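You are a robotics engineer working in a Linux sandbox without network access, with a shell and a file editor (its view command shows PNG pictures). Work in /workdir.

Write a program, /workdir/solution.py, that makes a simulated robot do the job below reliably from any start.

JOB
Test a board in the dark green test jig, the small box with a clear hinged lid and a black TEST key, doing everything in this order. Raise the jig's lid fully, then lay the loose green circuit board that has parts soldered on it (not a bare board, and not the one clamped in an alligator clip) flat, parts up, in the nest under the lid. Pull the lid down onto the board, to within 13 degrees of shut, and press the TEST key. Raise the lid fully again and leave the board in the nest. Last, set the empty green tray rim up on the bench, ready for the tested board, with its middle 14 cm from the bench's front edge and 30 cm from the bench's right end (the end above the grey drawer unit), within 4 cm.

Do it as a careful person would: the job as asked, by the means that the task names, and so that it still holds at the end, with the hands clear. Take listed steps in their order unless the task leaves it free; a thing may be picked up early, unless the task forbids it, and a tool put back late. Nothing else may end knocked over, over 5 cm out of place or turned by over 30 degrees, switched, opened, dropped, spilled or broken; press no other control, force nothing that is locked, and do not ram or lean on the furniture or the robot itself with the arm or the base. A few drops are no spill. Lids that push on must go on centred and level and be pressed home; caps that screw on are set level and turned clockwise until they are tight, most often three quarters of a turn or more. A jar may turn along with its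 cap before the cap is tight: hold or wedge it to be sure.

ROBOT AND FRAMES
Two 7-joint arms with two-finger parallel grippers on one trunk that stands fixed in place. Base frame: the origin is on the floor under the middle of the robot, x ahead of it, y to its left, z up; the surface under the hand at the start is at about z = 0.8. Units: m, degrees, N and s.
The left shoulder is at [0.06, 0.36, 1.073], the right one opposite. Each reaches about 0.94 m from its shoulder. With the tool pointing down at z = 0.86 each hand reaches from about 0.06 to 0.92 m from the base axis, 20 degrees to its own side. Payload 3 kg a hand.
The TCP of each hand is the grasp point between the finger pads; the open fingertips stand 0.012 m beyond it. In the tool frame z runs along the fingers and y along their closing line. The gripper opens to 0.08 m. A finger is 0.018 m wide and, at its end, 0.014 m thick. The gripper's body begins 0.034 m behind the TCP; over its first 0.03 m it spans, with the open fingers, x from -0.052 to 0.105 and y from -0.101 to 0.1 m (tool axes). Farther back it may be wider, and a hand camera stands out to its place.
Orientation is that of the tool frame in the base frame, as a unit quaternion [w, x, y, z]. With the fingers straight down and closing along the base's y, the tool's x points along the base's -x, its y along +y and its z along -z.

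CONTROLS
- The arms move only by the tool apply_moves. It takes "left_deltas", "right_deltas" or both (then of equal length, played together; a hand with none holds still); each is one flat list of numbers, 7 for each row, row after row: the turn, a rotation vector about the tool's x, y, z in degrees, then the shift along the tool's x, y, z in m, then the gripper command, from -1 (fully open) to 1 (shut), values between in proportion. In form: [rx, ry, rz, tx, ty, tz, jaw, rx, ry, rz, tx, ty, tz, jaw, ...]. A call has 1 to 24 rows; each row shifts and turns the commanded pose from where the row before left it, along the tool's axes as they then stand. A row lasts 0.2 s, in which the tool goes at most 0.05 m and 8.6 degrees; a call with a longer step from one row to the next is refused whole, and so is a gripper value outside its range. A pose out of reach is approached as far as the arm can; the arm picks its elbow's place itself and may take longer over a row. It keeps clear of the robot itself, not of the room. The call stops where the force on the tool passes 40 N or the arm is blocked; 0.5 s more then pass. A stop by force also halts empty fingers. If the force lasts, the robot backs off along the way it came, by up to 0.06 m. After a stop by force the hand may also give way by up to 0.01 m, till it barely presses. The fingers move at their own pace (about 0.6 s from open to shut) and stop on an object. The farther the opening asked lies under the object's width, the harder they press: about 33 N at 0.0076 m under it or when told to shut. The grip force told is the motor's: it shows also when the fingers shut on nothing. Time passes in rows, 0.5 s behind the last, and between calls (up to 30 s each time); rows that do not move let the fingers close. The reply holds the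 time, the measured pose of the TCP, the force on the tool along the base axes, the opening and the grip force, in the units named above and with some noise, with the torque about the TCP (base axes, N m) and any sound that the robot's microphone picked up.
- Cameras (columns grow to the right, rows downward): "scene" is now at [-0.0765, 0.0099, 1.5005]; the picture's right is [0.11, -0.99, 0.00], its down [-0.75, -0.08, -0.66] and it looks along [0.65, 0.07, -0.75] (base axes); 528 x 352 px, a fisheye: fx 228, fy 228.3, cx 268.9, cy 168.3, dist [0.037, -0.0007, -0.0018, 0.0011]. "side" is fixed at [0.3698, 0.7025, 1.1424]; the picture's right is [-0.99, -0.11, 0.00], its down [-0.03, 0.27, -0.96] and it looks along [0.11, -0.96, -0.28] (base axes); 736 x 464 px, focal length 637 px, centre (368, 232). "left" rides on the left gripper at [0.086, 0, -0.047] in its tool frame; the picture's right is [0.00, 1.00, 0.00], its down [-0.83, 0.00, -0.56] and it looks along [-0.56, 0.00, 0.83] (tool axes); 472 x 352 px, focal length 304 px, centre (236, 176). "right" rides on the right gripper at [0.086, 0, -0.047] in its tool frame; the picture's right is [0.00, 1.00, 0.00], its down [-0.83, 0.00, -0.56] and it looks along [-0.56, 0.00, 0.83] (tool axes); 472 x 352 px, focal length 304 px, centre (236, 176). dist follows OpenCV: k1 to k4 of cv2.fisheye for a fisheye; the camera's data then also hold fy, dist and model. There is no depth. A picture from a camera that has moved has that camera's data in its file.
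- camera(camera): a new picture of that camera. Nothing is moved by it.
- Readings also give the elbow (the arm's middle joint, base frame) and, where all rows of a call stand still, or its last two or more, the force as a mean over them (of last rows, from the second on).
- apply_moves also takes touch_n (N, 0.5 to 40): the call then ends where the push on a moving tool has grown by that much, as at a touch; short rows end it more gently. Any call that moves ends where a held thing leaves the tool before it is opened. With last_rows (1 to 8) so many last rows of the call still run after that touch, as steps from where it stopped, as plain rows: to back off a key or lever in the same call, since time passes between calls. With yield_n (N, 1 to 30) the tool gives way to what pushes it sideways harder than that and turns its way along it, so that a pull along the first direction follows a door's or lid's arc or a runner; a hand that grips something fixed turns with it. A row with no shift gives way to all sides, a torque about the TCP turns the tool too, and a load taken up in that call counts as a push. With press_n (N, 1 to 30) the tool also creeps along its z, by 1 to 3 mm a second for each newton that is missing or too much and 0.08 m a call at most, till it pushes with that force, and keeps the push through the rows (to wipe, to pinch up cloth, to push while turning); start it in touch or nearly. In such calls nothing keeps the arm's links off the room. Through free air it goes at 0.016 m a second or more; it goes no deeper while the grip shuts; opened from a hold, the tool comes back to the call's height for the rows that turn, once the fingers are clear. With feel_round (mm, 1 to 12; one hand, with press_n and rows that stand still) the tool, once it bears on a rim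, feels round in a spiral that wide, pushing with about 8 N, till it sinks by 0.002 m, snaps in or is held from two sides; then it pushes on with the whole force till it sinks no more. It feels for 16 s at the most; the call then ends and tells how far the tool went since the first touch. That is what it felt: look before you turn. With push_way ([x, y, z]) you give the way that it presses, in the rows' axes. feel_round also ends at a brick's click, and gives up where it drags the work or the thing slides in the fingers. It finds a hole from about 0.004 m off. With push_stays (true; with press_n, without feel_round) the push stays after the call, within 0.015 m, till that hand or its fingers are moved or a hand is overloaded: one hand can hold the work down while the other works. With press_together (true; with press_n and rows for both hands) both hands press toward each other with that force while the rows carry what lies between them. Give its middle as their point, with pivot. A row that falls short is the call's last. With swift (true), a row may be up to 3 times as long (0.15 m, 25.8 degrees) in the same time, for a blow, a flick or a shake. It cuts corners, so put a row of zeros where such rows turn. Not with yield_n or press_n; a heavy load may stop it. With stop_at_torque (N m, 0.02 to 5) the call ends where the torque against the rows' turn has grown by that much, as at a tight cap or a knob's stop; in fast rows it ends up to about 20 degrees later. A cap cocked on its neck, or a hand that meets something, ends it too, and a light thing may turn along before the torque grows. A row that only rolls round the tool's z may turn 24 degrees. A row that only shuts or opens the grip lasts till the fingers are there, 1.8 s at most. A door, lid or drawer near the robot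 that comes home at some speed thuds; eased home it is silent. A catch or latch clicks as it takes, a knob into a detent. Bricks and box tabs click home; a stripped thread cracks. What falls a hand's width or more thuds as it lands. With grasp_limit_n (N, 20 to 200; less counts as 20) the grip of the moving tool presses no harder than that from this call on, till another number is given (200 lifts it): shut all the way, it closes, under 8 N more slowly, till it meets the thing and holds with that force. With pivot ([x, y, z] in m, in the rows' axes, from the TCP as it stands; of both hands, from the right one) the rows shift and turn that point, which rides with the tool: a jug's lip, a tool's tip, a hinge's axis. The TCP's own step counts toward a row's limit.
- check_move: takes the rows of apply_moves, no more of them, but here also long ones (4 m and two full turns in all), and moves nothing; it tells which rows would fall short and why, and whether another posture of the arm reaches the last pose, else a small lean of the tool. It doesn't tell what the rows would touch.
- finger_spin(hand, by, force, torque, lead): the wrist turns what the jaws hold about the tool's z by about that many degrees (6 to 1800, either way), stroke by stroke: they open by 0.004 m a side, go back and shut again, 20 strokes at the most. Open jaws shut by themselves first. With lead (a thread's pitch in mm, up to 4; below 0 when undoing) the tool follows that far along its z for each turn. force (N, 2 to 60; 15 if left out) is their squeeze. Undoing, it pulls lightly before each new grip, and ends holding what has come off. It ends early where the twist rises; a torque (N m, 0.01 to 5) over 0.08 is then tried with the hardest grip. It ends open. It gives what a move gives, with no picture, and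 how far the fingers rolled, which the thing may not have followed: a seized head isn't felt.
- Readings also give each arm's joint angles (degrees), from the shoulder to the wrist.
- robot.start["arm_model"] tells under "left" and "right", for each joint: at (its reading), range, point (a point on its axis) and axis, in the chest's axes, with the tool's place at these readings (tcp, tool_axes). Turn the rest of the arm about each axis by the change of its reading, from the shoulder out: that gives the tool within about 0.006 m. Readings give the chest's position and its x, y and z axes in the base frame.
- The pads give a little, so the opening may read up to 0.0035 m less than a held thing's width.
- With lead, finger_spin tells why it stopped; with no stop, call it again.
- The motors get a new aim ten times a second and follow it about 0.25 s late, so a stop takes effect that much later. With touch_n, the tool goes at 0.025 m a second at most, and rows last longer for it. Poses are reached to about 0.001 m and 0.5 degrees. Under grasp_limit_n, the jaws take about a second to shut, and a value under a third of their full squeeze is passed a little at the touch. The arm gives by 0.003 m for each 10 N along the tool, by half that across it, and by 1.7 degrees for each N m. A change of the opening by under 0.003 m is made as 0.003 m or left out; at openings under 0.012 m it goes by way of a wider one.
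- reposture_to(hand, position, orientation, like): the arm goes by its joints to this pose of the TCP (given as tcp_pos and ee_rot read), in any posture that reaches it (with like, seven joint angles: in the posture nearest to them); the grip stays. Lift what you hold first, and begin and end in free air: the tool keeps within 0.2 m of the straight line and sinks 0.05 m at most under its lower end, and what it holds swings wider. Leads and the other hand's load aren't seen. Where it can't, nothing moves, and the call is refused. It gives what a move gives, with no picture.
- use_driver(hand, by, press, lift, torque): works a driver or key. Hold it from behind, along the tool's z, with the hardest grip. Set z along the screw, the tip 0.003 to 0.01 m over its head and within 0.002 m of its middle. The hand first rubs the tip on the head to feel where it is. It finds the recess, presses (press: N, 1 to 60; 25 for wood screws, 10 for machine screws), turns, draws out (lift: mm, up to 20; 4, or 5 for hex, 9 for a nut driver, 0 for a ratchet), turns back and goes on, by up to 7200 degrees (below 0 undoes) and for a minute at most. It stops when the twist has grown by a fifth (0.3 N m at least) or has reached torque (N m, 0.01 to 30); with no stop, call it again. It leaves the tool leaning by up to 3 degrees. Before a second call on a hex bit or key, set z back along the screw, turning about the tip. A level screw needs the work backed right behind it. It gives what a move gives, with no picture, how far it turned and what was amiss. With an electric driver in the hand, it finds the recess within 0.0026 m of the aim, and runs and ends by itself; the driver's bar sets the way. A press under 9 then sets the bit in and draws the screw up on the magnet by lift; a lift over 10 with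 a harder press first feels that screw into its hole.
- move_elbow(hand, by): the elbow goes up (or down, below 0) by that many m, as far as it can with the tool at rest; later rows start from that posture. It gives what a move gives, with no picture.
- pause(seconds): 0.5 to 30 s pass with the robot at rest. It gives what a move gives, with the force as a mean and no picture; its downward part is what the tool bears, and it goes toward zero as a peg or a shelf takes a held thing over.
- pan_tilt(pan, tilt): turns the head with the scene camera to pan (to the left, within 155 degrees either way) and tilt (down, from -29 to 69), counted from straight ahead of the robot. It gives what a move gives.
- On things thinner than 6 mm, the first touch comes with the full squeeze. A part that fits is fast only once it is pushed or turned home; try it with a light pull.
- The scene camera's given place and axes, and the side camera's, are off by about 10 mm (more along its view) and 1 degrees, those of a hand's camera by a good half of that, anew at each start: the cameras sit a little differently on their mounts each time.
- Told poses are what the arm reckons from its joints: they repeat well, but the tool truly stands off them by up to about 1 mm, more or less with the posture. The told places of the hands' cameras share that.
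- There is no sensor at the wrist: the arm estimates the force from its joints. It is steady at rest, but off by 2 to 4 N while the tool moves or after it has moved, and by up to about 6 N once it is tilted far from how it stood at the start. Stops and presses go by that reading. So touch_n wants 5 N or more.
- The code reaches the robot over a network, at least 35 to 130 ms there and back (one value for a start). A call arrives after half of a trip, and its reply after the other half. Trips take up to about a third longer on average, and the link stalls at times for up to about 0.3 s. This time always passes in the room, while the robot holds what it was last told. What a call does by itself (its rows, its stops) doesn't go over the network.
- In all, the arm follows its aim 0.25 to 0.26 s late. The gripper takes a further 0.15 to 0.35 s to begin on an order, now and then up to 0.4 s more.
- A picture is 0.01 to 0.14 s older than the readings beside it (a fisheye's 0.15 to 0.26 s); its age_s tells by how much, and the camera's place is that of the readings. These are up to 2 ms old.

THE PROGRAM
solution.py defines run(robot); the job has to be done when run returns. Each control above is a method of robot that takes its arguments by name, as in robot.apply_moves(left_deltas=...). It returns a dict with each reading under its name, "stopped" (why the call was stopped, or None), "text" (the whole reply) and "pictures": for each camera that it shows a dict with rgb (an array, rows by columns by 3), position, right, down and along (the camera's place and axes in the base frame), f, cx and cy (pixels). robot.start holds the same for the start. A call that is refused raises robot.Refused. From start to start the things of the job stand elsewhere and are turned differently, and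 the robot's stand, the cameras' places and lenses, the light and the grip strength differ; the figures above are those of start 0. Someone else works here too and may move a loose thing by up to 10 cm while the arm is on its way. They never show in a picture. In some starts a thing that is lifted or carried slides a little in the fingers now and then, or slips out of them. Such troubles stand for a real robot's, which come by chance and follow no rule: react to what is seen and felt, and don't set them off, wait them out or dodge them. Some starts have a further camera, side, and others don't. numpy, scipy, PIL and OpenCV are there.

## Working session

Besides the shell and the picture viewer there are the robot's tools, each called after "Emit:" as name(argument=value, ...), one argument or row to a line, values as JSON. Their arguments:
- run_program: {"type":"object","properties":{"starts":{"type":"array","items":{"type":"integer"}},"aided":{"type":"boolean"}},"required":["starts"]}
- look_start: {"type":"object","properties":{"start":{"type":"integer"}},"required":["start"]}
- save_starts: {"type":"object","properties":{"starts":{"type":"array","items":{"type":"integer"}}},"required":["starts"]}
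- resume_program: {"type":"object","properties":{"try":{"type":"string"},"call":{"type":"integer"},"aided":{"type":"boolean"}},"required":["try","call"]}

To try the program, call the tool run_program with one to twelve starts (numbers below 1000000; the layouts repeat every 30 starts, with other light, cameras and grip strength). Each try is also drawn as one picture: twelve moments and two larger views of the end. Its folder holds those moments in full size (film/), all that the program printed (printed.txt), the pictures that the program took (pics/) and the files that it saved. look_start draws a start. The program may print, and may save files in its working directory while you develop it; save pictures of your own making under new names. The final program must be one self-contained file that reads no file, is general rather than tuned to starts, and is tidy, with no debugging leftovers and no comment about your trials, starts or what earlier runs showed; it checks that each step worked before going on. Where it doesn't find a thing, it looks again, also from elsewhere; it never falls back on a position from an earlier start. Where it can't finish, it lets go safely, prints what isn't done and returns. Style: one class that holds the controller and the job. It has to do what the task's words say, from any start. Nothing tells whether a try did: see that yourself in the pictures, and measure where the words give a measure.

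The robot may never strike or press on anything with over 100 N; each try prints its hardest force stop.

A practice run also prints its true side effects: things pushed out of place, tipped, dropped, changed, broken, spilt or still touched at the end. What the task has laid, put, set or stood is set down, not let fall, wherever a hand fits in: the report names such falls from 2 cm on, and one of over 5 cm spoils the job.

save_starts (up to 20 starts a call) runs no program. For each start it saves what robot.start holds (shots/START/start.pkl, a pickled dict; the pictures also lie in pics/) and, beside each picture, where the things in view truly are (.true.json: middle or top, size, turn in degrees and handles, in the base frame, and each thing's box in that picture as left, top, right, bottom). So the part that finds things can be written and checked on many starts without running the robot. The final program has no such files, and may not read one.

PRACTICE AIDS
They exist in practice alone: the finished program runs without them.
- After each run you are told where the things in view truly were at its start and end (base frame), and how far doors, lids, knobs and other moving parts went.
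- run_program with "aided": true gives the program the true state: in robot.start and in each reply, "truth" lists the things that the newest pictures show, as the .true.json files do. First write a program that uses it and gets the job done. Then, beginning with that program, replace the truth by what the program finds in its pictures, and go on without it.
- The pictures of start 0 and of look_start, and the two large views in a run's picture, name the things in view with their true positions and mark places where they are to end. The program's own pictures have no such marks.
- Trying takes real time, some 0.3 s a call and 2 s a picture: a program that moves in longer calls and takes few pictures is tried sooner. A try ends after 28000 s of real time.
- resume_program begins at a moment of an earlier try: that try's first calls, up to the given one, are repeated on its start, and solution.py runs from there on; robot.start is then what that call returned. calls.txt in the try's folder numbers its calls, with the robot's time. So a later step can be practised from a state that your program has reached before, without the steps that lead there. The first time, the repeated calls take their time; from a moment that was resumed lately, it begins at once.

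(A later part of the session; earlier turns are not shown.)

Emit:
run_program(
  starts=[0,3,4,5,6,7,8,9],
  aided=true,
)

```text
start 0: the program ran to its end; ended at 100 s after 80 calls; force stops 1, the hardest at 40 N; side effects: none; picture: runs/010_start0/film.png
truly, at the start (base frame, m): test jig lid middle [0.645, -0.16, 0.851], turned to -0.0 degrees (shut 0.0, open 100.0); finished circuit board middle [0.64, 0.15, 0.805], turned -90.0 degrees; test jig nest top [0.646, -0.16, 0.841], turned -90.0 degrees; test key middle [0.58, -0.195, 0.822], slid to -0.0 (shut 0.0, open 0.002); green pass tray middle [0.465, -0.118, 0.807], turned -78.0 degrees; workbench middle [0.75, 0.35, 0.4], turned -90.0 degrees; alligator clip lever middle [0.676, 0.238, 0.863], turned to -0.1 degrees (shut 0.0, open 22.0); reflow hot plate middle [0.66, 0.03, 0.836], turned -90.0 degrees; alligator clip middle [0.684, 0.238, 0.86], turned to 0.0 degrees (shut 0.0, open 90.0); board test jig cord middle [0.635, -0.314, 0.818]; hot plate switch middle [0.592, -0.008, 0.83], turned to -12.0 degrees (shut -12.0, open 12.0); board test jig plug middle [0.635, -0.438, 0.838], turned -180.0 degrees; board test jig middle [0.635, -0.16, 0.827], turned -90.0 degrees; helping hands bar middle [0.706, 0.298, 0.867], turned to 0.0 degrees (shut 0.0, open 35.0); antistatic brush middle [0.568, 0.035, 0.808], turned -90.0 degrees; soldering iron middle [0.627, 0.409, 0.939], turned 4.0 degrees
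truly, at the end (base frame, m): test jig lid middle [0.688, -0.162, 0.851], turned to -0.0 degrees (shut 0.0, open 100.0); finished circuit board middle [0.536, -0.009, 0.802], turned -61.0 degrees; test jig nest top [0.689, -0.162, 0.841], turned -99.0 degrees; test key middle [0.618, -0.186, 0.822], slid to -0.0 (shut 0.0, open 0.002); green pass tray middle [0.446, -0.198, 0.807], turned -78.0 degrees; workbench middle [0.75, 0.35, 0.4], turned -90.0 degrees; soldering iron middle [0.627, 0.409, 0.939], turned 4.0 degrees; board test jig cord middle [0.65, -0.313, 0.82]; hot plate switch middle [0.592, -0.008, 0.83], turned to -12.0 degrees (shut -12.0, open 12.0); board test jig middle [0.678, -0.16, 0.827], turned -99.0 degrees; antistatic brush middle [0.568, 0.035, 0.808], turned -90.0 degrees; board test jig plug middle [0.635, -0.438, 0.838], turned 180.0 degrees; iron rest middle [0.657, 0.452, 0.899], turned -90.0 degrees; tweezers arm middle [0.619, 0.284, 0.807], turned to -0.0 degrees (shut 0.0, open 2.0); alligator clip lever middle [0.676, 0.238, 0.863], turned to -0.1 degrees (shut 0.0, open 22.0); tweezers middle [0.617, 0.285, 0.804], turned -90.0 degrees
truly, parts that move: test jig lid turns from 0 (shut) to 100 (open) degrees: -0 at the start, -0 to 100 on the way, -0 at the end; test key slides from 0 (shut) to 2 (open) mm: -0 at the start, -0 to -0 on the way, -0 at the end; alligator clip lever turns from 0 (shut) to 22 (open) degrees: -0.1 at the start, -0.1 to -0.1 on the way, -0.1 at the end; alligator clip turns from 0 (shut) to 90 (open) degrees: 0 at the start, 0 to 0 on the way, 0 at the end; hot plate switch turns from -12 (shut) to 12 (open) degrees: -12 at the start, -12 to -12 on the way, -12 at the end; helping hands bar turns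 from 0 (shut) to 35 (open) degrees: 0 at the start, 0 to 0 on the way, 0 at the end; cleaner start key slides from 0 (shut) to 2 (open) mm: -0 at the start, -0 to -0 on the way, -0 at the end; cleaner lid turns from 0 (shut) to 105 (open) degrees: -0 at the start, -0 to -0 on the way, -0 at the end

start 3: the program ran to its end; ended at 103 s after 80 calls; force stops 1, the hardest at 40 N; side effects: jig was pushed out of place; picture: runs/010_start3/film.png
truly, at the start (base frame, m): test jig lid middle [0.645, -0.06, 0.851], turned to -0.0 degrees (shut 0.0, open 100.0); finished circuit board middle [0.64, 0.25, 0.805], turned -90.0 degrees; test jig nest top [0.646, -0.06, 0.841], turned -90.0 degrees; test key middle [0.58, -0.095, 0.822], slid to -0.0 (shut 0.0, open 0.002); green pass tray middle [0.45, 0.016, 0.807], turned 11.0 degrees; workbench middle [0.75, 0.45, 0.4], turned -90.0 degrees; alligator clip lever middle [0.676, 0.338, 0.863], turned to -0.1 degrees (shut 0.0, open 22.0); board test jig plug middle [0.635, -0.338, 0.838], turned -180.0 degrees; alligator clip middle [0.684, 0.338, 0.86], turned to 0.0 degrees (shut 0.0, open 90.0); reflow hot plate middle [0.66, 0.13, 0.836], turned -90.0 degrees; helping hands bar middle [0.706, 0.398, 0.867], turned to 0.0 degrees (shut 0.0, open 35.0); soldering iron middle [0.627, 0.509, 0.939], turned 4.0 degrees; hot plate switch middle [0.592, 0.092, 0.83], turned to -12.0 degrees (shut -12.0, open 12.0); board test jig cord middle [0.635, -0.214, 0.818]; reflow hot plate plug middle [0.745, -0.338, 0.838], turned 180.0 degrees; antistatic brush middle [0.568, 0.135, 0.808], turned -90.0 degrees
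truly, at the end (base frame, m): test jig lid middle [0.732, -0.079, 0.851], turned to -0.0 degrees (shut 0.0, open 100.0); finished circuit board middle [0.468, 0.117, 0.802], turned -91.0 degrees; test jig nest top [0.733, -0.079, 0.841], turned -112.0 degrees; test key middle [0.659, -0.087, 0.822], slid to -0.0 (shut 0.0, open 0.002); green pass tray middle [0.44, -0.1, 0.807], turned 11.0 degrees; workbench middle [0.75, 0.45, 0.4], turned -90.0 degrees; board test jig cord middle [0.664, -0.218, 0.819]; hot plate switch middle [0.592, 0.092, 0.83], turned to -12.0 degrees (shut -12.0, open 12.0); finished board's slide switch middle [0.481, 0.123, 0.802], slid to 0.0 (shut 0.0, open 0.002); soldering iron middle [0.627, 0.509, 0.939], turned 4.0 degrees; board test jig plug middle [0.635, -0.338, 0.838], turned 180.0 degrees; board test jig middle [0.723, -0.075, 0.827], turned -112.0 degrees; antistatic brush middle [0.568, 0.135, 0.808], turned -90.0 degrees; prototype circuit board middle [0.633, 0.454, 0.851], turned -88.0 degrees; alligator clip lever middle [0.676, 0.338, 0.863], turned to -0.1 degrees (shut 0.0, open 22.0); alligator clip middle [0.684, 0.338, 0.86], turned to 0.0 degrees (shut 0.0, open 90.0)
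truly, parts that move: test jig lid turns from 0 (shut) to 100 (open) degrees: -0 at the start, -0 to 100 on the way, -0 at the end; test key slides from 0 (shut) to 2 (open) mm: -0 at the start, -0 to 0.5 on the way, -0 at the end; alligator clip lever turns from 0 (shut) to 22 (open) degrees: -0.1 at the start, -0.1 to -0.1 on the way, -0.1 at the end; alligator clip turns from 0 (shut) to 90 (open) degrees: 0 at the start, 0 to 0 on the way, 0 at the end; helping hands bar turns from 0 (shut) to 35 (open) degrees: 0 at the start, 0 to 0 on the way, 0 at the end; hot plate switch turns from -12 (shut) to 12 (open) degrees: -12 at the start, -12 to -12 on the way, -12 at the end; cleaner start key slides from 0 (shut) to 2 (open) mm: -0 at the start, -0 to -0 on the way, -0 at the end; cleaner lid turns from 0 (shut) to 105 (open) degrees: -0 at the start, -0 to -0 on the way, -0 at the end

start 4: the program ran to its end; ended at 101 s after 80 calls; force stops 0; side effects: none; picture: runs/010_start4/film.png
truly, at the start (base frame, m): test jig lid middle [0.595, -0.11, 0.851], turned to -0.0 degrees (shut 0.0, open 100.0); finished circuit board middle [0.59, 0.2, 0.805], turned -90.0 degrees; test jig nest top [0.596, -0.11, 0.841], turned -90.0 degrees; test key middle [0.53, -0.145, 0.822], slid to -0.0 (shut 0.0, open 0.002); green pass tray middle [0.381, -0.061, 0.807], turned 147.0 degrees; workbench middle [0.7, 0.4, 0.4], turned -90.0 degrees; board test jig plug middle [0.585, -0.388, 0.838], turned 180.0 degrees; board test jig cord middle [0.585, -0.265, 0.818]; hot plate switch middle [0.542, 0.042, 0.83], turned to -12.0 degrees (shut -12.0, open 12.0); reflow hot plate middle [0.61, 0.08, 0.836], turned -90.0 degrees; antistatic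 brush middle [0.518, 0.085, 0.808], turned -90.0 degrees; alligator clip lever middle [0.626, 0.288, 0.863], turned to -0.1 degrees (shut 0.0, open 22.0); alligator clip middle [0.634, 0.288, 0.86], turned to 0.0 degrees (shut 0.0, open 90.0); board test jig middle [0.585, -0.11, 0.827], turned -90.0 degrees; reflow hot plate plug middle [0.695, -0.388, 0.838], turned 180.0 degrees; helping hands bar middle [0.656, 0.348, 0.867], turned to 0.0 degrees (shut 0.0, open 35.0)
truly, at the end (base frame, m): test jig lid middle [0.64, -0.109, 0.887], turned to 99.6 degrees (shut 0.0, open 100.0); finished circuit board middle [0.598, -0.11, 0.843], turned -90.0 degrees; test jig nest top [0.598, -0.109, 0.841], turned -90.0 degrees; test key middle [0.532, -0.144, 0.822], slid to -0.0 (shut 0.0, open 0.002); green pass tray middle [0.39, -0.15, 0.807], turned 147.0 degrees; workbench middle [0.7, 0.4, 0.4], turned -90.0 degrees; soldering iron middle [0.577, 0.458, 0.939], turned 4.0 degrees; board test jig middle [0.587, -0.109, 0.827], turned -90.0 degrees; board test jig cord middle [0.586, -0.264, 0.818]; finished board's slide switch middle [0.611, -0.103, 0.843], slid to 0.0 (shut 0.0, open 0.002); prototype circuit board middle [0.583, 0.404, 0.851], turned -88.0 degrees; hot plate switch middle [0.542, 0.042, 0.83], turned to -12.0 degrees (shut -12.0, open 12.0); alligator clip lever middle [0.607, 0.401, 0.858], turned to -0.2 degrees (shut -3.0, open 22.0); alligator clip lever middle [0.626, 0.288, 0.863], turned to -0.1 degrees (shut 0.0, open 22.0); alligator clip middle [0.621, 0.401, 0.855], turned to -0.0 degrees (shut 0.0, open 90.0); antistatic brush middle [0.518, 0.085, 0.808], turned -90.0 degrees
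truly, parts that move: test jig lid turns from 0 (shut) to 100 (open) degrees: -0 at the start, -0 to 99.8 on the way, 99.6 at the end; test key slides from 0 (shut) to 2 (open) mm: -0 at the start, -0 to 0.8 on the way, -0 at the end; hot plate switch turns from -12 (shut) to 12 (open) degrees: -12 at the start, -12 to -12 on the way, -12 at the end; alligator clip lever turns from 0 (shut) to 22 (open) degrees: -0.1 at the start, -0.1 to -0.1 on the way, -0.1 at the end; alligator clip turns from 0 (shut) to 90 (open) degrees: 0 at the start, 0 to 0 on the way, -0 at the end; helping hands bar turns from 0 (shut) to 35 (open) degrees: 0 at the start, 0 to 0 on the way, 0 at the end; cleaner start key slides from 0 (shut) to 2 (open) mm: -0 at the start, -0 to -0 on the way, -0 at the end; cleaner lid turns from 0 (shut) to 105 (open) degrees: -0 at the start, -0 to -0 on the way, -0 at the end

start 5: the program ran to its end; ended at 98 s after 80 calls; force stops 0; side effects: none; picture: runs/010_start5/film.png
truly, at the start (base frame, m): test jig lid middle [0.645, -0.11, 0.851], turned to -0.0 degrees (shut 0.0, open 100.0); finished circuit board middle [0.64, 0.2, 0.805], turned -90.0 degrees; test jig nest top [0.646, -0.11, 0.841], turned -90.0 degrees; test key middle [0.58, -0.145, 0.822], slid to -0.0 (shut 0.0, open 0.002); green pass tray middle [0.467, -0.053, 0.807], turned 45.0 degrees; workbench middle [0.75, 0.4, 0.4], turned -90.0 degrees; board test jig plug middle [0.635, -0.388, 0.838], turned -180.0 degrees; alligator clip lever middle [0.676, 0.288, 0.863], turned to -0.1 degrees (shut 0.0, open 22.0); alligator clip middle [0.684, 0.288, 0.86], turned to 0.0 degrees (shut 0.0, open 90.0); reflow hot plate plug middle [0.745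, -0.388, 0.838], turned 180.0 degrees; soldering iron middle [0.627, 0.459, 0.939], turned 4.0 degrees; helping hands bar middle [0.706, 0.348, 0.867], turned to 0.0 degrees (shut 0.0, open 35.0); board test jig cord middle [0.635, -0.264, 0.818]; reflow hot plate middle [0.66, 0.08, 0.836], turned -90.0 degrees; hot plate switch middle [0.592, 0.042, 0.83], turned to -12.0 degrees (shut -12.0, open 12.0); alligator clip lever middle [0.657, 0.401, 0.858], turned to -0.2 degrees (shut -3.0, open 22.0)
truly, at the end (base frame, m): test jig lid middle [0.692, -0.107, 0.887], turned to 99.2 degrees (shut 0.0, open 100.0); finished circuit board middle [0.65, -0.107, 0.843], turned -90.0 degrees; test jig nest top [0.65, -0.107, 0.841], turned -90.0 degrees; test key middle [0.584, -0.142, 0.822], slid to -0.0 (shut 0.0, open 0.002); green pass tray middle [0.438, -0.147, 0.807], turned 45.0 degrees; workbench middle [0.75, 0.4, 0.4], turned -90.0 degrees; board test jig middle [0.639, -0.107, 0.827], turned -90.0 degrees; board test jig cord middle [0.637, -0.262, 0.819]; finished board's slide switch middle [0.664, -0.1, 0.843], slid to 0.0 (shut 0.0, open 0.002); soldering iron middle [0.627, 0.459, 0.939], turned 4.0 degrees; hot plate switch middle [0.592, 0.042, 0.83], turned to -12.0 degrees (shut -12.0, open 12.0); antistatic brush middle [0.568, 0.085, 0.808], turned -90.0 degrees; board test jig plug middle [0.635, -0.388, 0.838], turned 180.0 degrees; reflow hot plate cord middle [0.75, -0.147, 0.81]; prototype circuit board middle [0.633, 0.404, 0.851], turned -88.0 degrees; alligator clip lever middle [0.657, 0.401, 0.858], turned to -0.2 degrees (shut -3.0, open 22.0)
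truly, parts that move: test jig lid turns from 0 (shut) to 100 (open) degrees: -0 at the start, -0 to 99.2 on the way, 99.2 at the end; test key slides from 0 (shut) to 2 (open) mm: -0 at the start, -0 to 1.5 on the way, -0 at the end; alligator clip lever turns from 0 (shut) to 22 (open) degrees: -0.1 at the start, -0.1 to -0.1 on the way, -0.1 at the end; alligator clip turns from 0 (shut) to 90 (open) degrees: 0 at the start, 0 to 0 on the way, 0 at the end; helping hands bar turns from 0 (shut) to 35 (open) degrees: 0 at the start, 0 to 0 on the way, 0 at the end; hot plate switch turns from -12 (shut) to 12 (open) degrees: -12 at the start, -12 to -12 on the way, -12 at the end; alligator clip lever turns from -3 (shut) to 22 (open) degrees: -0.2 at the start, -0.2 to -0.2 on the way, -0.2 at the end; cleaner start key slides from 0 (shut) to 2 (open) mm: -0 at the start, -0 to -0 on the way, -0 at the end

start 6: the program ran to its end; ended at 109 s after 83 calls; force stops 0; side effects: radio board was pushed out of place; hands bar was changed; picture: runs/010_start6/film.png
truly, at the start (base frame, m): test jig lid middle [0.645, -0.06, 0.851], turned to -0.0 degrees (shut 0.0, open 100.0); finished circuit board middle [0.64, 0.25, 0.805], turned -90.0 degrees; test jig nest top [0.646, -0.06, 0.841], turned -90.0 degrees; test key middle [0.58, -0.095, 0.822], slid to -0.0 (shut 0.0, open 0.002); green pass tray middle [0.435, 0.067, 0.807], turned 112.0 degrees; workbench middle [0.75, 0.45, 0.4], turned -90.0 degrees; alligator clip lever middle [0.676, 0.338, 0.863], turned to -0.1 degrees (shut 0.0, open 22.0); alligator clip middle [0.684, 0.338, 0.86], turned to 0.0 degrees (shut 0.0, open 90.0); reflow hot plate middle [0.66, 0.13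, 0.836], turned -90.0 degrees; hot plate switch middle [0.592, 0.092, 0.83], turned to -12.0 degrees (shut -12.0, open 12.0); antistatic brush middle [0.568, 0.135, 0.808], turned -90.0 degrees; helping hands bar middle [0.706, 0.398, 0.867], turned to 0.0 degrees (shut 0.0, open 35.0); tweezers middle [0.617, 0.385, 0.804], turned -90.0 degrees; solder paste syringe middle [0.65, 0.372, 0.815], turned -90.0 degrees; tweezers arm middle [0.619, 0.384, 0.807], turned to -0.0 degrees (shut 0.0, open 2.0); soldering iron middle [0.627, 0.508, 0.939], turned 4.0 degrees
truly, at the end (base frame, m): test jig lid middle [0.7, -0.061, 0.888], turned to 88.6 degrees (shut 0.0, open 100.0); finished circuit board middle [0.665, -0.061, 0.843], turned -90.0 degrees; test jig nest top [0.664, -0.061, 0.841], turned -90.0 degrees; test key middle [0.598, -0.096, 0.822], slid to -0.0 (shut 0.0, open 0.002); green pass tray middle [0.44, -0.1, 0.807], turned 112.0 degrees; workbench middle [0.75, 0.45, 0.4], turned -90.0 degrees; board test jig middle [0.653, -0.061, 0.827], turned -90.0 degrees; board test jig cord middle [0.644, -0.215, 0.818]; soldering iron middle [0.627, 0.508, 0.939], turned 4.0 degrees; finished board's slide switch middle [0.678, -0.055, 0.843], slid to 0.0 (shut 0.0, open 0.002); hot plate switch middle [0.592, 0.092, 0.83], turned to -12.0 degrees (shut -12.0, open 12.0); antistatic brush middle [0.568, 0.135, 0.808], turned -90.0 degrees; alligator clip lever middle [0.641, 0.372, 0.863], turned to -0.1 degrees (shut 0.0, open 22.0); alligator clip middle [0.647, 0.367, 0.86], turned to -0.0 degrees (shut 0.0, open 90.0); board test jig plug middle [0.635, -0.338, 0.838], turned 180.0 degrees; tweezers middle [0.617, 0.385, 0.804], turned -90.0 degrees
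truly, parts that move: test jig lid turns from 0 (shut) to 100 (open) degrees: -0 at the start, -0 to 100 on the way, 88.6 at the end; test key slides from 0 (shut) to 2 (open) mm: -0 at the start, -0 to 0.7 on the way, -0 at the end; alligator clip lever turns from 0 (shut) to 22 (open) degrees: -0.1 at the start, -0.1 to -0.1 on the way, -0.1 at the end; alligator clip turns from 0 (shut) to 90 (open) degrees: 0 at the start, 0 to 0 on the way, -0 at the end; hot plate switch turns from -12 (shut) to 12 (open) degrees: -12 at the start, -12 to -12 on the way, -12 at the end; helping hands bar turns from 0 (shut) to 35 (open) degrees: 0 at the start, -17.1 to 0 on the way, -17.1 at the end; tweezers arm turns from 0 (shut) to 2 (open) degrees: -0 at the start, -0 to -0 on the way, -0 at the end; cleaner start key slides from 0 (shut) to 2 (open) mm: -0 at the start, -0 to -0 on the way, -0 at the end

start 7: the program ran to its end; ended at 106 s after 80 calls; force stops 0; side effects: none; picture: runs/010_start7/film.png
truly, at the start (base frame, m): test jig lid middle [0.595, -0.11, 0.851], turned to -0.0 degrees (shut 0.0, open 100.0); finished circuit board middle [0.59, 0.2, 0.805], turned -90.0 degrees; test jig nest top [0.596, -0.11, 0.841], turned -90.0 degrees; test key middle [0.53, -0.145, 0.822], slid to -0.0 (shut 0.0, open 0.002); green pass tray middle [0.408, -0.048, 0.807], turned 92.0 degrees; workbench middle [0.7, 0.4, 0.4], turned -90.0 degrees; board test jig plug middle [0.585, -0.388, 0.838], turned -180.0 degrees; hot plate switch middle [0.542, 0.042, 0.83], turned to -12.0 degrees (shut -12.0, open 12.0); reflow hot plate middle [0.61, 0.08, 0.836], turned -90.0 degrees; reflow hot plate plug middle [0.695, -0.388, 0.838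], turned 180.0 degrees; board test jig cord middle [0.585, -0.264, 0.818]; antistatic brush middle [0.518, 0.085, 0.808], turned -90.0 degrees; alligator clip lever middle [0.626, 0.288, 0.863], turned to -0.1 degrees (shut 0.0, open 22.0); alligator clip middle [0.634, 0.288, 0.86], turned to 0.0 degrees (shut 0.0, open 90.0); helping hands bar middle [0.656, 0.348, 0.867], turned to 0.0 degrees (shut 0.0, open 35.0); board test jig middle [0.585, -0.11, 0.827], turned -90.0 degrees
truly, at the end (base frame, m): test jig lid middle [0.642, -0.109, 0.888], turned to 97.7 degrees (shut 0.0, open 100.0); finished circuit board middle [0.6, -0.109, 0.843], turned -90.0 degrees; test jig nest top [0.6, -0.109, 0.841], turned -90.0 degrees; green pass tray middle [0.389, -0.15, 0.807], turned 92.0 degrees; workbench middle [0.7, 0.4, 0.4], turned -90.0 degrees; soldering iron middle [0.577, 0.459, 0.939], turned 4.0 degrees; board test jig middle [0.589, -0.109, 0.827], turned -90.0 degrees; finished board's slide switch middle [0.614, -0.103, 0.843], slid to 0.0 (shut 0.0, open 0.002); board test jig cord middle [0.587, -0.264, 0.818]; hot plate switch middle [0.542, 0.042, 0.83], turned to -12.0 degrees (shut -12.0, open 12.0); prototype circuit board middle [0.583, 0.404, 0.851], turned -88.0 degrees; antistatic brush middle [0.518, 0.085, 0.808], turned -90.0 degrees; alligator clip middle [0.621, 0.401, 0.855], turned to -0.0 degrees (shut 0.0, open 90.0); helping hands bar middle [0.656, 0.348, 0.867], turned to 0.0 degrees (shut 0.0, open 35.0); bare circuit board middle [0.531, 0.397, 0.803], turned 90.0 degrees; tweezers arm middle [0.569, 0.334, 0.807], turned to -0.0 degrees (shut 0.0, open 2.0)
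truly, parts that move: test jig lid turns from 0 (shut) to 100 (open) degrees: -0 at the start, -0 to 98.4 on the way, 97.7 at the end; test key slides from 0 (shut) to 2 (open) mm: -0 at the start, -0 to -0 on the way, -0 at the end; hot plate switch turns from -12 (shut) to 12 (open) degrees: -12 at the start, -12 to -12 on the way, -12 at the end; alligator clip lever turns from 0 (shut) to 22 (open) degrees: -0.1 at the start, -0.1 to -0.1 on the way, -0.1 at the end; alligator clip turns from 0 (shut) to 90 (open) degrees: 0 at the start, 0 to 0 on the way, -0 at the end; helping hands bar turns from 0 (shut) to 35 (open) degrees: 0 at the start, 0 to 0 on the way, 0 at the end; cleaner start key slides from 0 (shut) to 2 (open) mm: -0 at the start, -0 to -0 on the way, -0 at the end; cleaner lid turns from 0 (shut) to 105 (open) degrees: -0 at the start, -0 to -0 on the way, -0 at the end

start 8: the program ran to its end; ended at 101 s after 80 calls; force stops 2, the hardest at 44 N; side effects: none; picture: runs/010_start8/film.png
truly, at the start (base frame, m): test jig lid middle [0.695, -0.16, 0.851], turned to -0.0 degrees (shut 0.0, open 100.0); finished circuit board middle [0.69, 0.15, 0.805], turned -90.0 degrees; test jig nest top [0.696, -0.16, 0.841], turned -90.0 degrees; test key middle [0.63, -0.195, 0.822], slid to -0.0 (shut 0.0, open 0.002); green pass tray middle [0.511, -0.041, 0.807], turned -157.0 degrees; workbench middle [0.8, 0.35, 0.4], turned -90.0 degrees; alligator clip lever middle [0.726, 0.238, 0.863], turned to -0.1 degrees (shut 0.0, open 22.0); alligator clip middle [0.734, 0.238, 0.86], turned to 0.0 degrees (shut 0.0, open 90.0); soldering iron middle [0.677, 0.409, 0.939], turned 4.0 degrees; helping hands bar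 middle [0.756, 0.298, 0.867], turned to 0.0 degrees (shut 0.0, open 35.0); alligator clip lever middle [0.707, 0.351, 0.858], turned to -0.2 degrees (shut -3.0, open 22.0); alligator clip middle [0.721, 0.351, 0.855], turned to -0.0 degrees (shut 0.0, open 90.0); prototype circuit board middle [0.683, 0.354, 0.851], turned -88.0 degrees; solder paste syringe middle [0.7, 0.272, 0.815], turned -90.0 degrees; tweezers arm middle [0.669, 0.284, 0.807], turned to -0.0 degrees (shut 0.0, open 2.0); tweezers middle [0.667, 0.285, 0.804], turned -90.0 degrees
truly, at the end (base frame, m): test jig lid middle [0.75, -0.159, 0.888], turned to 88.1 degrees (shut 0.0, open 100.0); finished circuit board middle [0.693, 0.15, 0.805], turned -88.0 degrees; test jig nest top [0.715, -0.159, 0.841], turned -90.0 degrees; test key middle [0.649, -0.194, 0.822], slid to -0.0 (shut 0.0, open 0.002); green pass tray middle [0.491, -0.2, 0.807], turned -157.0 degrees; workbench middle [0.8, 0.35, 0.4], turned -90.0 degrees; board test jig cord middle [0.695, -0.314, 0.819]; board test jig middle [0.704, -0.159, 0.827], turned -90.0 degrees; soldering iron middle [0.677, 0.409, 0.939], turned 4.0 degrees; hot plate switch middle [0.64, -0.005, 0.83], turned to -12.0 degrees (shut -12.0, open 12.0); board test jig plug middle [0.685, -0.438, 0.838], turned 180.0 degrees; antistatic brush middle [0.618, 0.035, 0.808], turned -90.0 degrees; reflow hot plate cord middle [0.799, -0.197, 0.81]; reflow hot plate middle [0.709, 0.032, 0.836], turned -91.0 degrees; reflow hot plate plug middle [0.795, -0.438, 0.838], turned -180.0 degrees; iron rest middle [0.707, 0.452, 0.899], turned -90.0 degrees
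truly, parts that move: test jig lid turns from 0 (shut) to 100 (open) degrees: -0 at the start, -0 to 94.5 on the way, 88.1 at the end; test key slides from 0 (shut) to 2 (open) mm: -0 at the start, -0 to 1.5 on the way, -0 at the end; alligator clip lever turns from 0 (shut) to 22 (open) degrees: -0.1 at the start, -0.1 to -0.1 on the way, -0.1 at the end; alligator clip turns from 0 (shut) to 90 (open) degrees: 0 at the start, 0 to 0 on the way, 0 at the end; helping hands bar turns from 0 (shut) to 35 (open) degrees: 0 at the start, 0 to 0 on the way, 0 at the end; alligator clip lever turns from -3 (shut) to 22 (open) degrees: -0.2 at the start, -0.2 to -0.2 on the way, -0.2 at the end; alligator clip turns from 0 (shut) to 90 (open) degrees: -0 at the start, -0 to -0 on the way, -0 at the end; tweezers arm turns from 0 (shut) to 2 (open) degrees: -0 at the start, -0 to -0 on the way, -0 at the end

start 9: the program ran to its end; ended at 102 s after 80 calls; force stops 0; side effects: none; picture: runs/010_start9/film.png
truly, at the start (base frame, m): test jig lid middle [0.595, -0.06, 0.851], turned to -0.0 degrees (shut 0.0, open 100.0); finished circuit board middle [0.59, 0.25, 0.805], turned -90.0 degrees; test jig nest top [0.596, -0.06, 0.841], turned -90.0 degrees; test key middle [0.53, -0.095, 0.822], slid to -0.0 (shut 0.0, open 0.002); green pass tray middle [0.405, 0.039, 0.807], turned -130.0 degrees; workbench middle [0.7, 0.45, 0.4], turned -90.0 degrees; alligator clip lever middle [0.626, 0.338, 0.863], turned to -0.1 degrees (shut 0.0, open 22.0); alligator clip middle [0.634, 0.338, 0.86], turned to 0.0 degrees (shut 0.0, open 90.0); board test jig plug middle [0.585, -0.338, 0.838], turned 180.0 degrees; board test jig cord middle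 [0.585, -0.215, 0.818]; helping hands bar middle [0.656, 0.398, 0.867], turned to 0.0 degrees (shut 0.0, open 35.0); reflow hot plate middle [0.61, 0.13, 0.836], turned -90.0 degrees; soldering iron middle [0.577, 0.508, 0.939], turned 4.0 degrees; cleaner lid middle [0.844, 0.1, 0.899], turned to -0.0 degrees (shut 0.0, open 105.0); reflow hot plate plug middle [0.695, -0.338, 0.838], turned 180.0 degrees; alligator clip lever middle [0.607, 0.451, 0.858], turned to -0.2 degrees (shut -3.0, open 22.0)
truly, at the end (base frame, m): test jig lid middle [0.644, -0.054, 0.887], turned to 100.0 degrees (shut 0.0, open 100.0); finished circuit board middle [0.416, 0.226, 0.802], turned -89.0 degrees; test jig nest top [0.601, -0.055, 0.841], turned -90.0 degrees; test key middle [0.535, -0.09, 0.822], slid to -0.0 (shut 0.0, open 0.002); green pass tray middle [0.392, -0.1, 0.807], turned -130.0 degrees; workbench middle [0.7, 0.45, 0.4], turned -90.0 degrees; board test jig middle [0.59, -0.055, 0.827], turned -90.0 degrees; board test jig cord middle [0.588, -0.211, 0.821]; soldering iron middle [0.577, 0.508, 0.939], turned 4.0 degrees; hot plate switch middle [0.542, 0.092, 0.83], turned to -12.0 degrees (shut -12.0, open 12.0); antistatic brush middle [0.518, 0.135, 0.808], turned -90.0 degrees; board test jig plug middle [0.585, -0.338, 0.838], turned 180.0 degrees; alligator clip lever middle [0.626, 0.338, 0.863], turned to -0.1 degrees (shut 0.0, open 22.0); alligator clip middle [0.634, 0.338, 0.86], turned to 0.0 degrees (shut 0.0, open 90.0); reflow hot plate cord middle [0.7, -0.097, 0.81]; helping hands bar middle [0.656, 0.398, 0.867], turned to 0.0 degrees (shut 0.0, open 35.0)
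truly, parts that move: test jig lid turns from 0 (shut) to 100 (open) degrees: -0 at the start, -0 to 100 on the way, 100 at the end; test key slides from 0 (shut) to 2 (open) mm: -0 at the start, -0 to 0.2 on the way, -0 at the end; alligator clip lever turns from 0 (shut) to 22 (open) degrees: -0.1 at the start, -0.1 to -0.1 on the way, -0.1 at the end; alligator clip turns from 0 (shut) to 90 (open) degrees: 0 at the start, 0 to 0 on the way, 0 at the end; helping hands bar turns from 0 (shut) to 35 (open) degrees: 0 at the start, 0 to 0 on the way, 0 at the end; cleaner lid turns from 0 (shut) to 105 (open) degrees: -0 at the start, -0 to -0 on the way, -0 at the end; alligator clip lever turns from -3 (shut) to 22 (open) degrees: -0.2 at the start, -0.2 to -0.2 on the way, -0.2 at the end; hot plate switch turns from -12 (shut) to 12 (open) degrees: -12 at the start, -12 to -12 on the way, -12 at the end
```

```bash
cd /workdir; ls; cat base.py; cat solution.py | sed -n '/^def run/,$p'; cat pr.sh; cat m.py; cat mont.py
```

```text
ba.py
base.py
m.py
mont.py
pics
pr.sh
runs
shots
solution.py
start0
t1.py
tab.py
v
import numpy as np, cv2
from scipy.spatial.transform import Rotation as Rot, Slerp
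np.set_printoptions(precision=4,suppress=True,linewidth=200)
DOWN=np.array([[-1.,0,0],[0,1,0],[0,0,-1]])
Z=np.array([0,0,1.])
def rz(a): return Rot.from_euler('z',a,degrees=True).as_matrix()
def ry(a): return Rot.from_euler('y',a,degrees=True).as_matrix()
def rx(a): return Rot.from_euler('x',a,degrees=True).as_matrix()
def jaw(w): return float(np.clip(1-2*w/0.08,-1,1))
class B:
    def __init__(s,robot):
        s.r=robot; s.last=robot.start; s.st=dict(robot.start)
        s.jaw={h:jaw(s.st[h+'_opening']) for h in ('left','right')}
        s.truth={}
        s.upd(robot.start)
        s.cmd={h:s.pose(h) for h in ('left','right')}
    def upd(s,rep):
        s.last=rep; s.st.update(rep)
        for t in rep.get('truth',[]) or []:
            if isinstance(t,dict): s.truth[t['name']]=t
        return rep
    def cam(s,h): return s.upd(s.r.camera(camera=h))
    def pose(s,h):
        q=s.st[h+'_ee_rot']
        return np.array(s.st[h+'_tcp_pos']),Rot.from_quat([q[1],q[2],q[3],q[0]]).as_matrix()
    def rows(s,h,way,step=0.045,turn=8.0):
        p,R=s.cmd[h]; out=[]
        for w in way:
            p1,R1=np.array(w[0],float),w[1]
            j=jaw(w[2]) if len(w)>2 and w[2] is not None else s.jaw[h]
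            rv=Rot.from_matrix(R.T@R1).as_rotvec()
            n=max(1,int(np.ceil(max(np.linalg.norm(p1-p)/step,np.degrees(np.linalg.norm(rv))/turn))))
            d=(p1-p)/n; dR=Rot.from_rotvec(rv/n).as_matrix()
            for i in range(n):
                out.append(list(np.degrees(rv/n))+list(R.T@d)+[j]); R=R@dR
            p=p1; s.jaw[h]=j
        s.cmd[h]=(p,R)
        return out
    def go(s,h,way,step=0.045,turn=8.0,tag='',**kw):
        rows=s.rows(h,way,step,turn)
        for i in range(0,len(rows),24):
            rep=s.upd(s.r.apply_moves(**{h+'_deltas':[float(x) for r in rows[i:i+24] for x in r]},**kw))
            if rep['stopped']:
                print('STOP',rep['stopped']); s.cmd[h]=s.pose(h); break
        p,R=s.pose(h)
        extra=[l for l in rep['text'].split('\n') if l.split(':')[0] not in rep]
        print(tag,h[0],p,'err',np.round((p-way[-1][0])*1000,1),round(np.degrees(Rot.from_matrix(R.T@way[-1][1]).magnitude()),2),'F',s.st[h+'_ft_force'],'open',s.st[h+'_opening'],s.st[h+'_finger_force'],'q',np.round(s.st[h+'_joint angles']).astype(int),extra or '',rep.get('sound',''))
        return rep
    def grip(s,h,w,**kw):
        return s.go(h,[(*s.cmd[h],w)],tag='grip',**kw)
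    def look(s,h,target,dist,yaw,pitch):
        R=rz(yaw)@ry(-(55.8-pitch))@DOWN
        along=R@np.array([-0.562,0,0.827])
        p=np.array(target)-dist*along-R@np.array([0.086,0,-0.047])
        return p,R
def run(robot):
    b=B(robot)
    T=lambda n:b.truth[n]
    def rep(h,*names):
        b.cam(h)
        for n in names:
            t=T(n); print('   >',n,{k:v for k,v in t.items() if k in('centre','top','now','yaw','tilt','foot_top_z')})
    LID,BRD,NEST,TRAY='test jig lid','finished circuit board','test jig nest','green pass tray'
    RL=ry(-22)@DOWN
    grip=np.array([-0.004,0,0.008])
    def at(a): return np.array(T(LID)['pivot'])+ry(a)@np.array([-0.0765-0.001*a/100,0,0.003])-RL@grip
    def swing(a0,a1):
        up=np.array([-0.01,0,0.03])
        b.go('right',[(at(a0)+up,RL,0.04)]); rep('right',LID)
        b.go('right',[(at(a0),RL)],step=0.01)
        b.grip('right',0.021)
        b.go('right',[(at(a),RL) for a in np.linspace(a0,a1,21)[1:]],tag='arc')
        b.grip('right',0.04)
        b.go('right',[(at(a1)+up,RL)],step=0.02)
        rep('right',LID,BRD)
    def board():
        t=T(BRD); c=np.array(t['centre']); c[2]=t['foot_top_z'][0]
        return c,t['yaw']+90
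    swing(0,100)
    b.go('right',[((0.5,-0.3,1.0),DOWN)])
    h='left'
    c,yb=board()
    b.go(h,[b.look(h,c,0.2,0,60)]); rep(h,BRD)
    for i in range(3):
        c,yb=board()
        R=rz(90+yb)@ry(20)@DOWN
        p=c+rz(yb)@np.array([0,-0.004,0])-R@np.array([-0.009,0,0.012])
        b.go(h,[(p+0.12*Z,R,0.036),(p+0.02*Z,R)]); rep(h,BRD)
        if np.linalg.norm(board()[0]-c)<0.002: break
        b.go(h,[(p+0.12*Z,R)])
    b.go(h,[(p+0.004*Z,R)])
    b.go(h,[(p-0.004*Z,R)],step=0.002,touch_n=5,tag='touch')
    b.go(h,[(b.cmd[h][0]-0.001*Z,R),(b.cmd[h][0]-0.001*Z,R,0.018)],tag='grip')
    p=b.cmd[h][0]
    b.go(h,[(p+0.014*Z,R)],step=0.005); rep(h,BRD)
    N=np.array(T(NEST)['top'])
    R2=rz(-yb)@R
    q=np.array([N[0]-0.18,N[1]+0.28,p[2]-0.003])
    b.go(h,[([q[0],p[1],p[2]+0.014],R),(q+0.017*Z,R2),(q+0.005*Z,R2)],step=0.025); rep(h,BRD)
    b.go(h,[(q-0.008*Z,R2)],step=0.002,touch_n=5,tag='touch')
    b.grip(h,0.036)
    b.go(h,[(q+0.05*Z,R2)]); rep(h,BRD)
    b.go(h,[((0.45,0.35,1.1),DOWN)])
    h='right'
    c,yb=board()
    b.go(h,[b.look(h,c,0.13,0,65)]); rep(h,BRD)
    c,yb=board()
    R=rz(yb)@ry(-13)@DOWN
    p=c+rz(yb)@np.array([-0.010,0.0143,0.002])-R@np.array([0.009,0,0.012])
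    b.go(h,[(p+0.02*Z,R,0.015),(p+0.004*Z,R)]); rep(h,BRD)
    b.go(h,[(p-0.004*Z,R)],step=0.002,touch_n=5,tag='touch')
    b.grip(h,0.0,grasp_limit_n=20); rep(h,BRD)
    p=b.cmd[h][0]
    b.go(h,[(p+0.047*Z,R)],step=0.02); rep(h,BRD)
    c,yb2=board()
    p=b.pose(h)[0]
    R2=rz(-yb2)@R
    q=N+rz(-yb2)@(p-c)
    b.go(h,[([p[0],q[1],p[2]],R2),(q+0.005*Z,R2)],step=0.03); rep(h,BRD,NEST)
    N=np.array(T(NEST)['top']); d=N-board()[0]; d[2]=0; q=q+d
    b.go(h,[(q+0.003*Z,R2)])
    b.go(h,[(q-0.006*Z,R2)],step=0.002,touch_n=5,tag='touch'); rep(h,BRD,NEST)
    b.grip(h,0.015,grasp_limit_n=200)
    b.go(h,[(q+[-0.005,0,0.04],R2,0.015)],step=0.02)
    b.go(h,[b.look(h,N,0.15,0,68)+(0.06,)]); rep(h,BRD,NEST)
    b.go(h,[(b.cmd[h][0]+0.03*Z,RL)])
    swing(99,3)
    K=np.array(T('test key')['handles'][0])
    R=ry(-12)@DOWN
    p=K-R@np.array([-0.009,0,0.012])
    b.go(h,[(p+[-0.02,0,0.05],R,0.0),(p+[-0.008,0,0],R)])
    b.go(h,[(p+[0.006,0,0],R)],step=0.002,touch_n=8,tag='press'); rep(h,'test key',NEST)
    b.go(h,[(p+[-0.02,0,0],R),(p+[-0.02,0,0.05],R)])
    b.upd(robot.pause(seconds=3)); rep(h,'test key',NEST)
    swing(T(LID)['now'],100)
    b.go(h,[(b.cmd[h][0]+[-0.1,0,0.02],DOWN)])
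    b.go(h,[b.look(h,T(TRAY)['centre'],0.25,0,70)]); rep(h,TRAY)
    W=T('workbench'); G=np.array([W['centre'][0]-0.45+0.14,W['centre'][1]-0.85+0.3,0.807])
    for i in range(3):
        c=np.array(T(TRAY)['centre']); y=(T(TRAY)['yaw']+90)%180-90
        R=rz(y)@DOWN; off=rz(y)@np.array([0,-0.034,0.008])
        b.go(h,[(c+off+0.04*Z,R,0.025)]); rep(h,TRAY)
        if np.linalg.norm(np.array(T(TRAY)['centre'])-c)<0.002: break
    b.go(h,[(c+off+0.012*Z,R)])
    b.go(h,[(c+off,R)],step=0.004,touch_n=5)
    b.grip(h,0.0,grasp_limit_n=20)
    b.go(h,[(c+off+0.012*Z,R),(G+off+0.012*Z,R),(G+off+0.003*Z,R)],step=0.025); rep(h,TRAY)
    b.go(h,[(G+off-0.004*Z,R)],step=0.002,touch_n=5)
    b.grip(h,0.025)
    b.go(h,[(G+off+0.1*Z,R)]); rep(h,TRAY)
grep -v "^STOP.*as much" runs/$1*/log.txt | sed 's/q \[[^]]*\]//; s/finished circuit board/BRD/; s/test jig //' | cut -c1-200
import sys,glob
from mont import *
# m.py run pattern cols scale [start end]
d=glob.glob(f'runs/{sys.argv[1]}*')[0]
f=[x for x in sorted(glob.glob(f'{d}/pics/*{sys.argv[2]}.png')) ]
if len(sys.argv)>5: f=f[int(sys.argv[5]):int(sys.argv[6]) if len(sys.argv)>6 else None]
print([x.split('/')[-1] for x in f])
mont(f,'v/a.png',int(sys.argv[3]),float(sys.argv[4]),labels=[x.split('/')[-1] for x in f])
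import sys,cv2,numpy as np
def mont(files,out,cols,scale=1.0,labels=None):
    ims=[]
    for i,f in enumerate(files):
        im=cv2.imread(f) if isinstance(f,str) else f.copy()
        if scale!=1: im=cv2.resize(im,None,fx=scale,fy=scale,interpolation=cv2.INTER_CUBIC if scale>1 else cv2.INTER_AREA)
        cv2.putText(im,str(labels[i]) if labels else str(i),(4,16),0,0.55,(0,255,255),2)
        ims.append(im)
    h=max(i.shape[0] for i in ims);w=max(i.shape[1] for i in ims)
    rows=(len(ims)+cols-1)//cols
    M=np.zeros((rows*h,cols*w,3),np.uint8)
    for k,im in enumerate(ims):
        r,c=divmod(k,cols);M[r*h:r*h+im.shape[0],c*w:c*w+im.shape[1]]=im
    cv2.imwrite(out,M)
```

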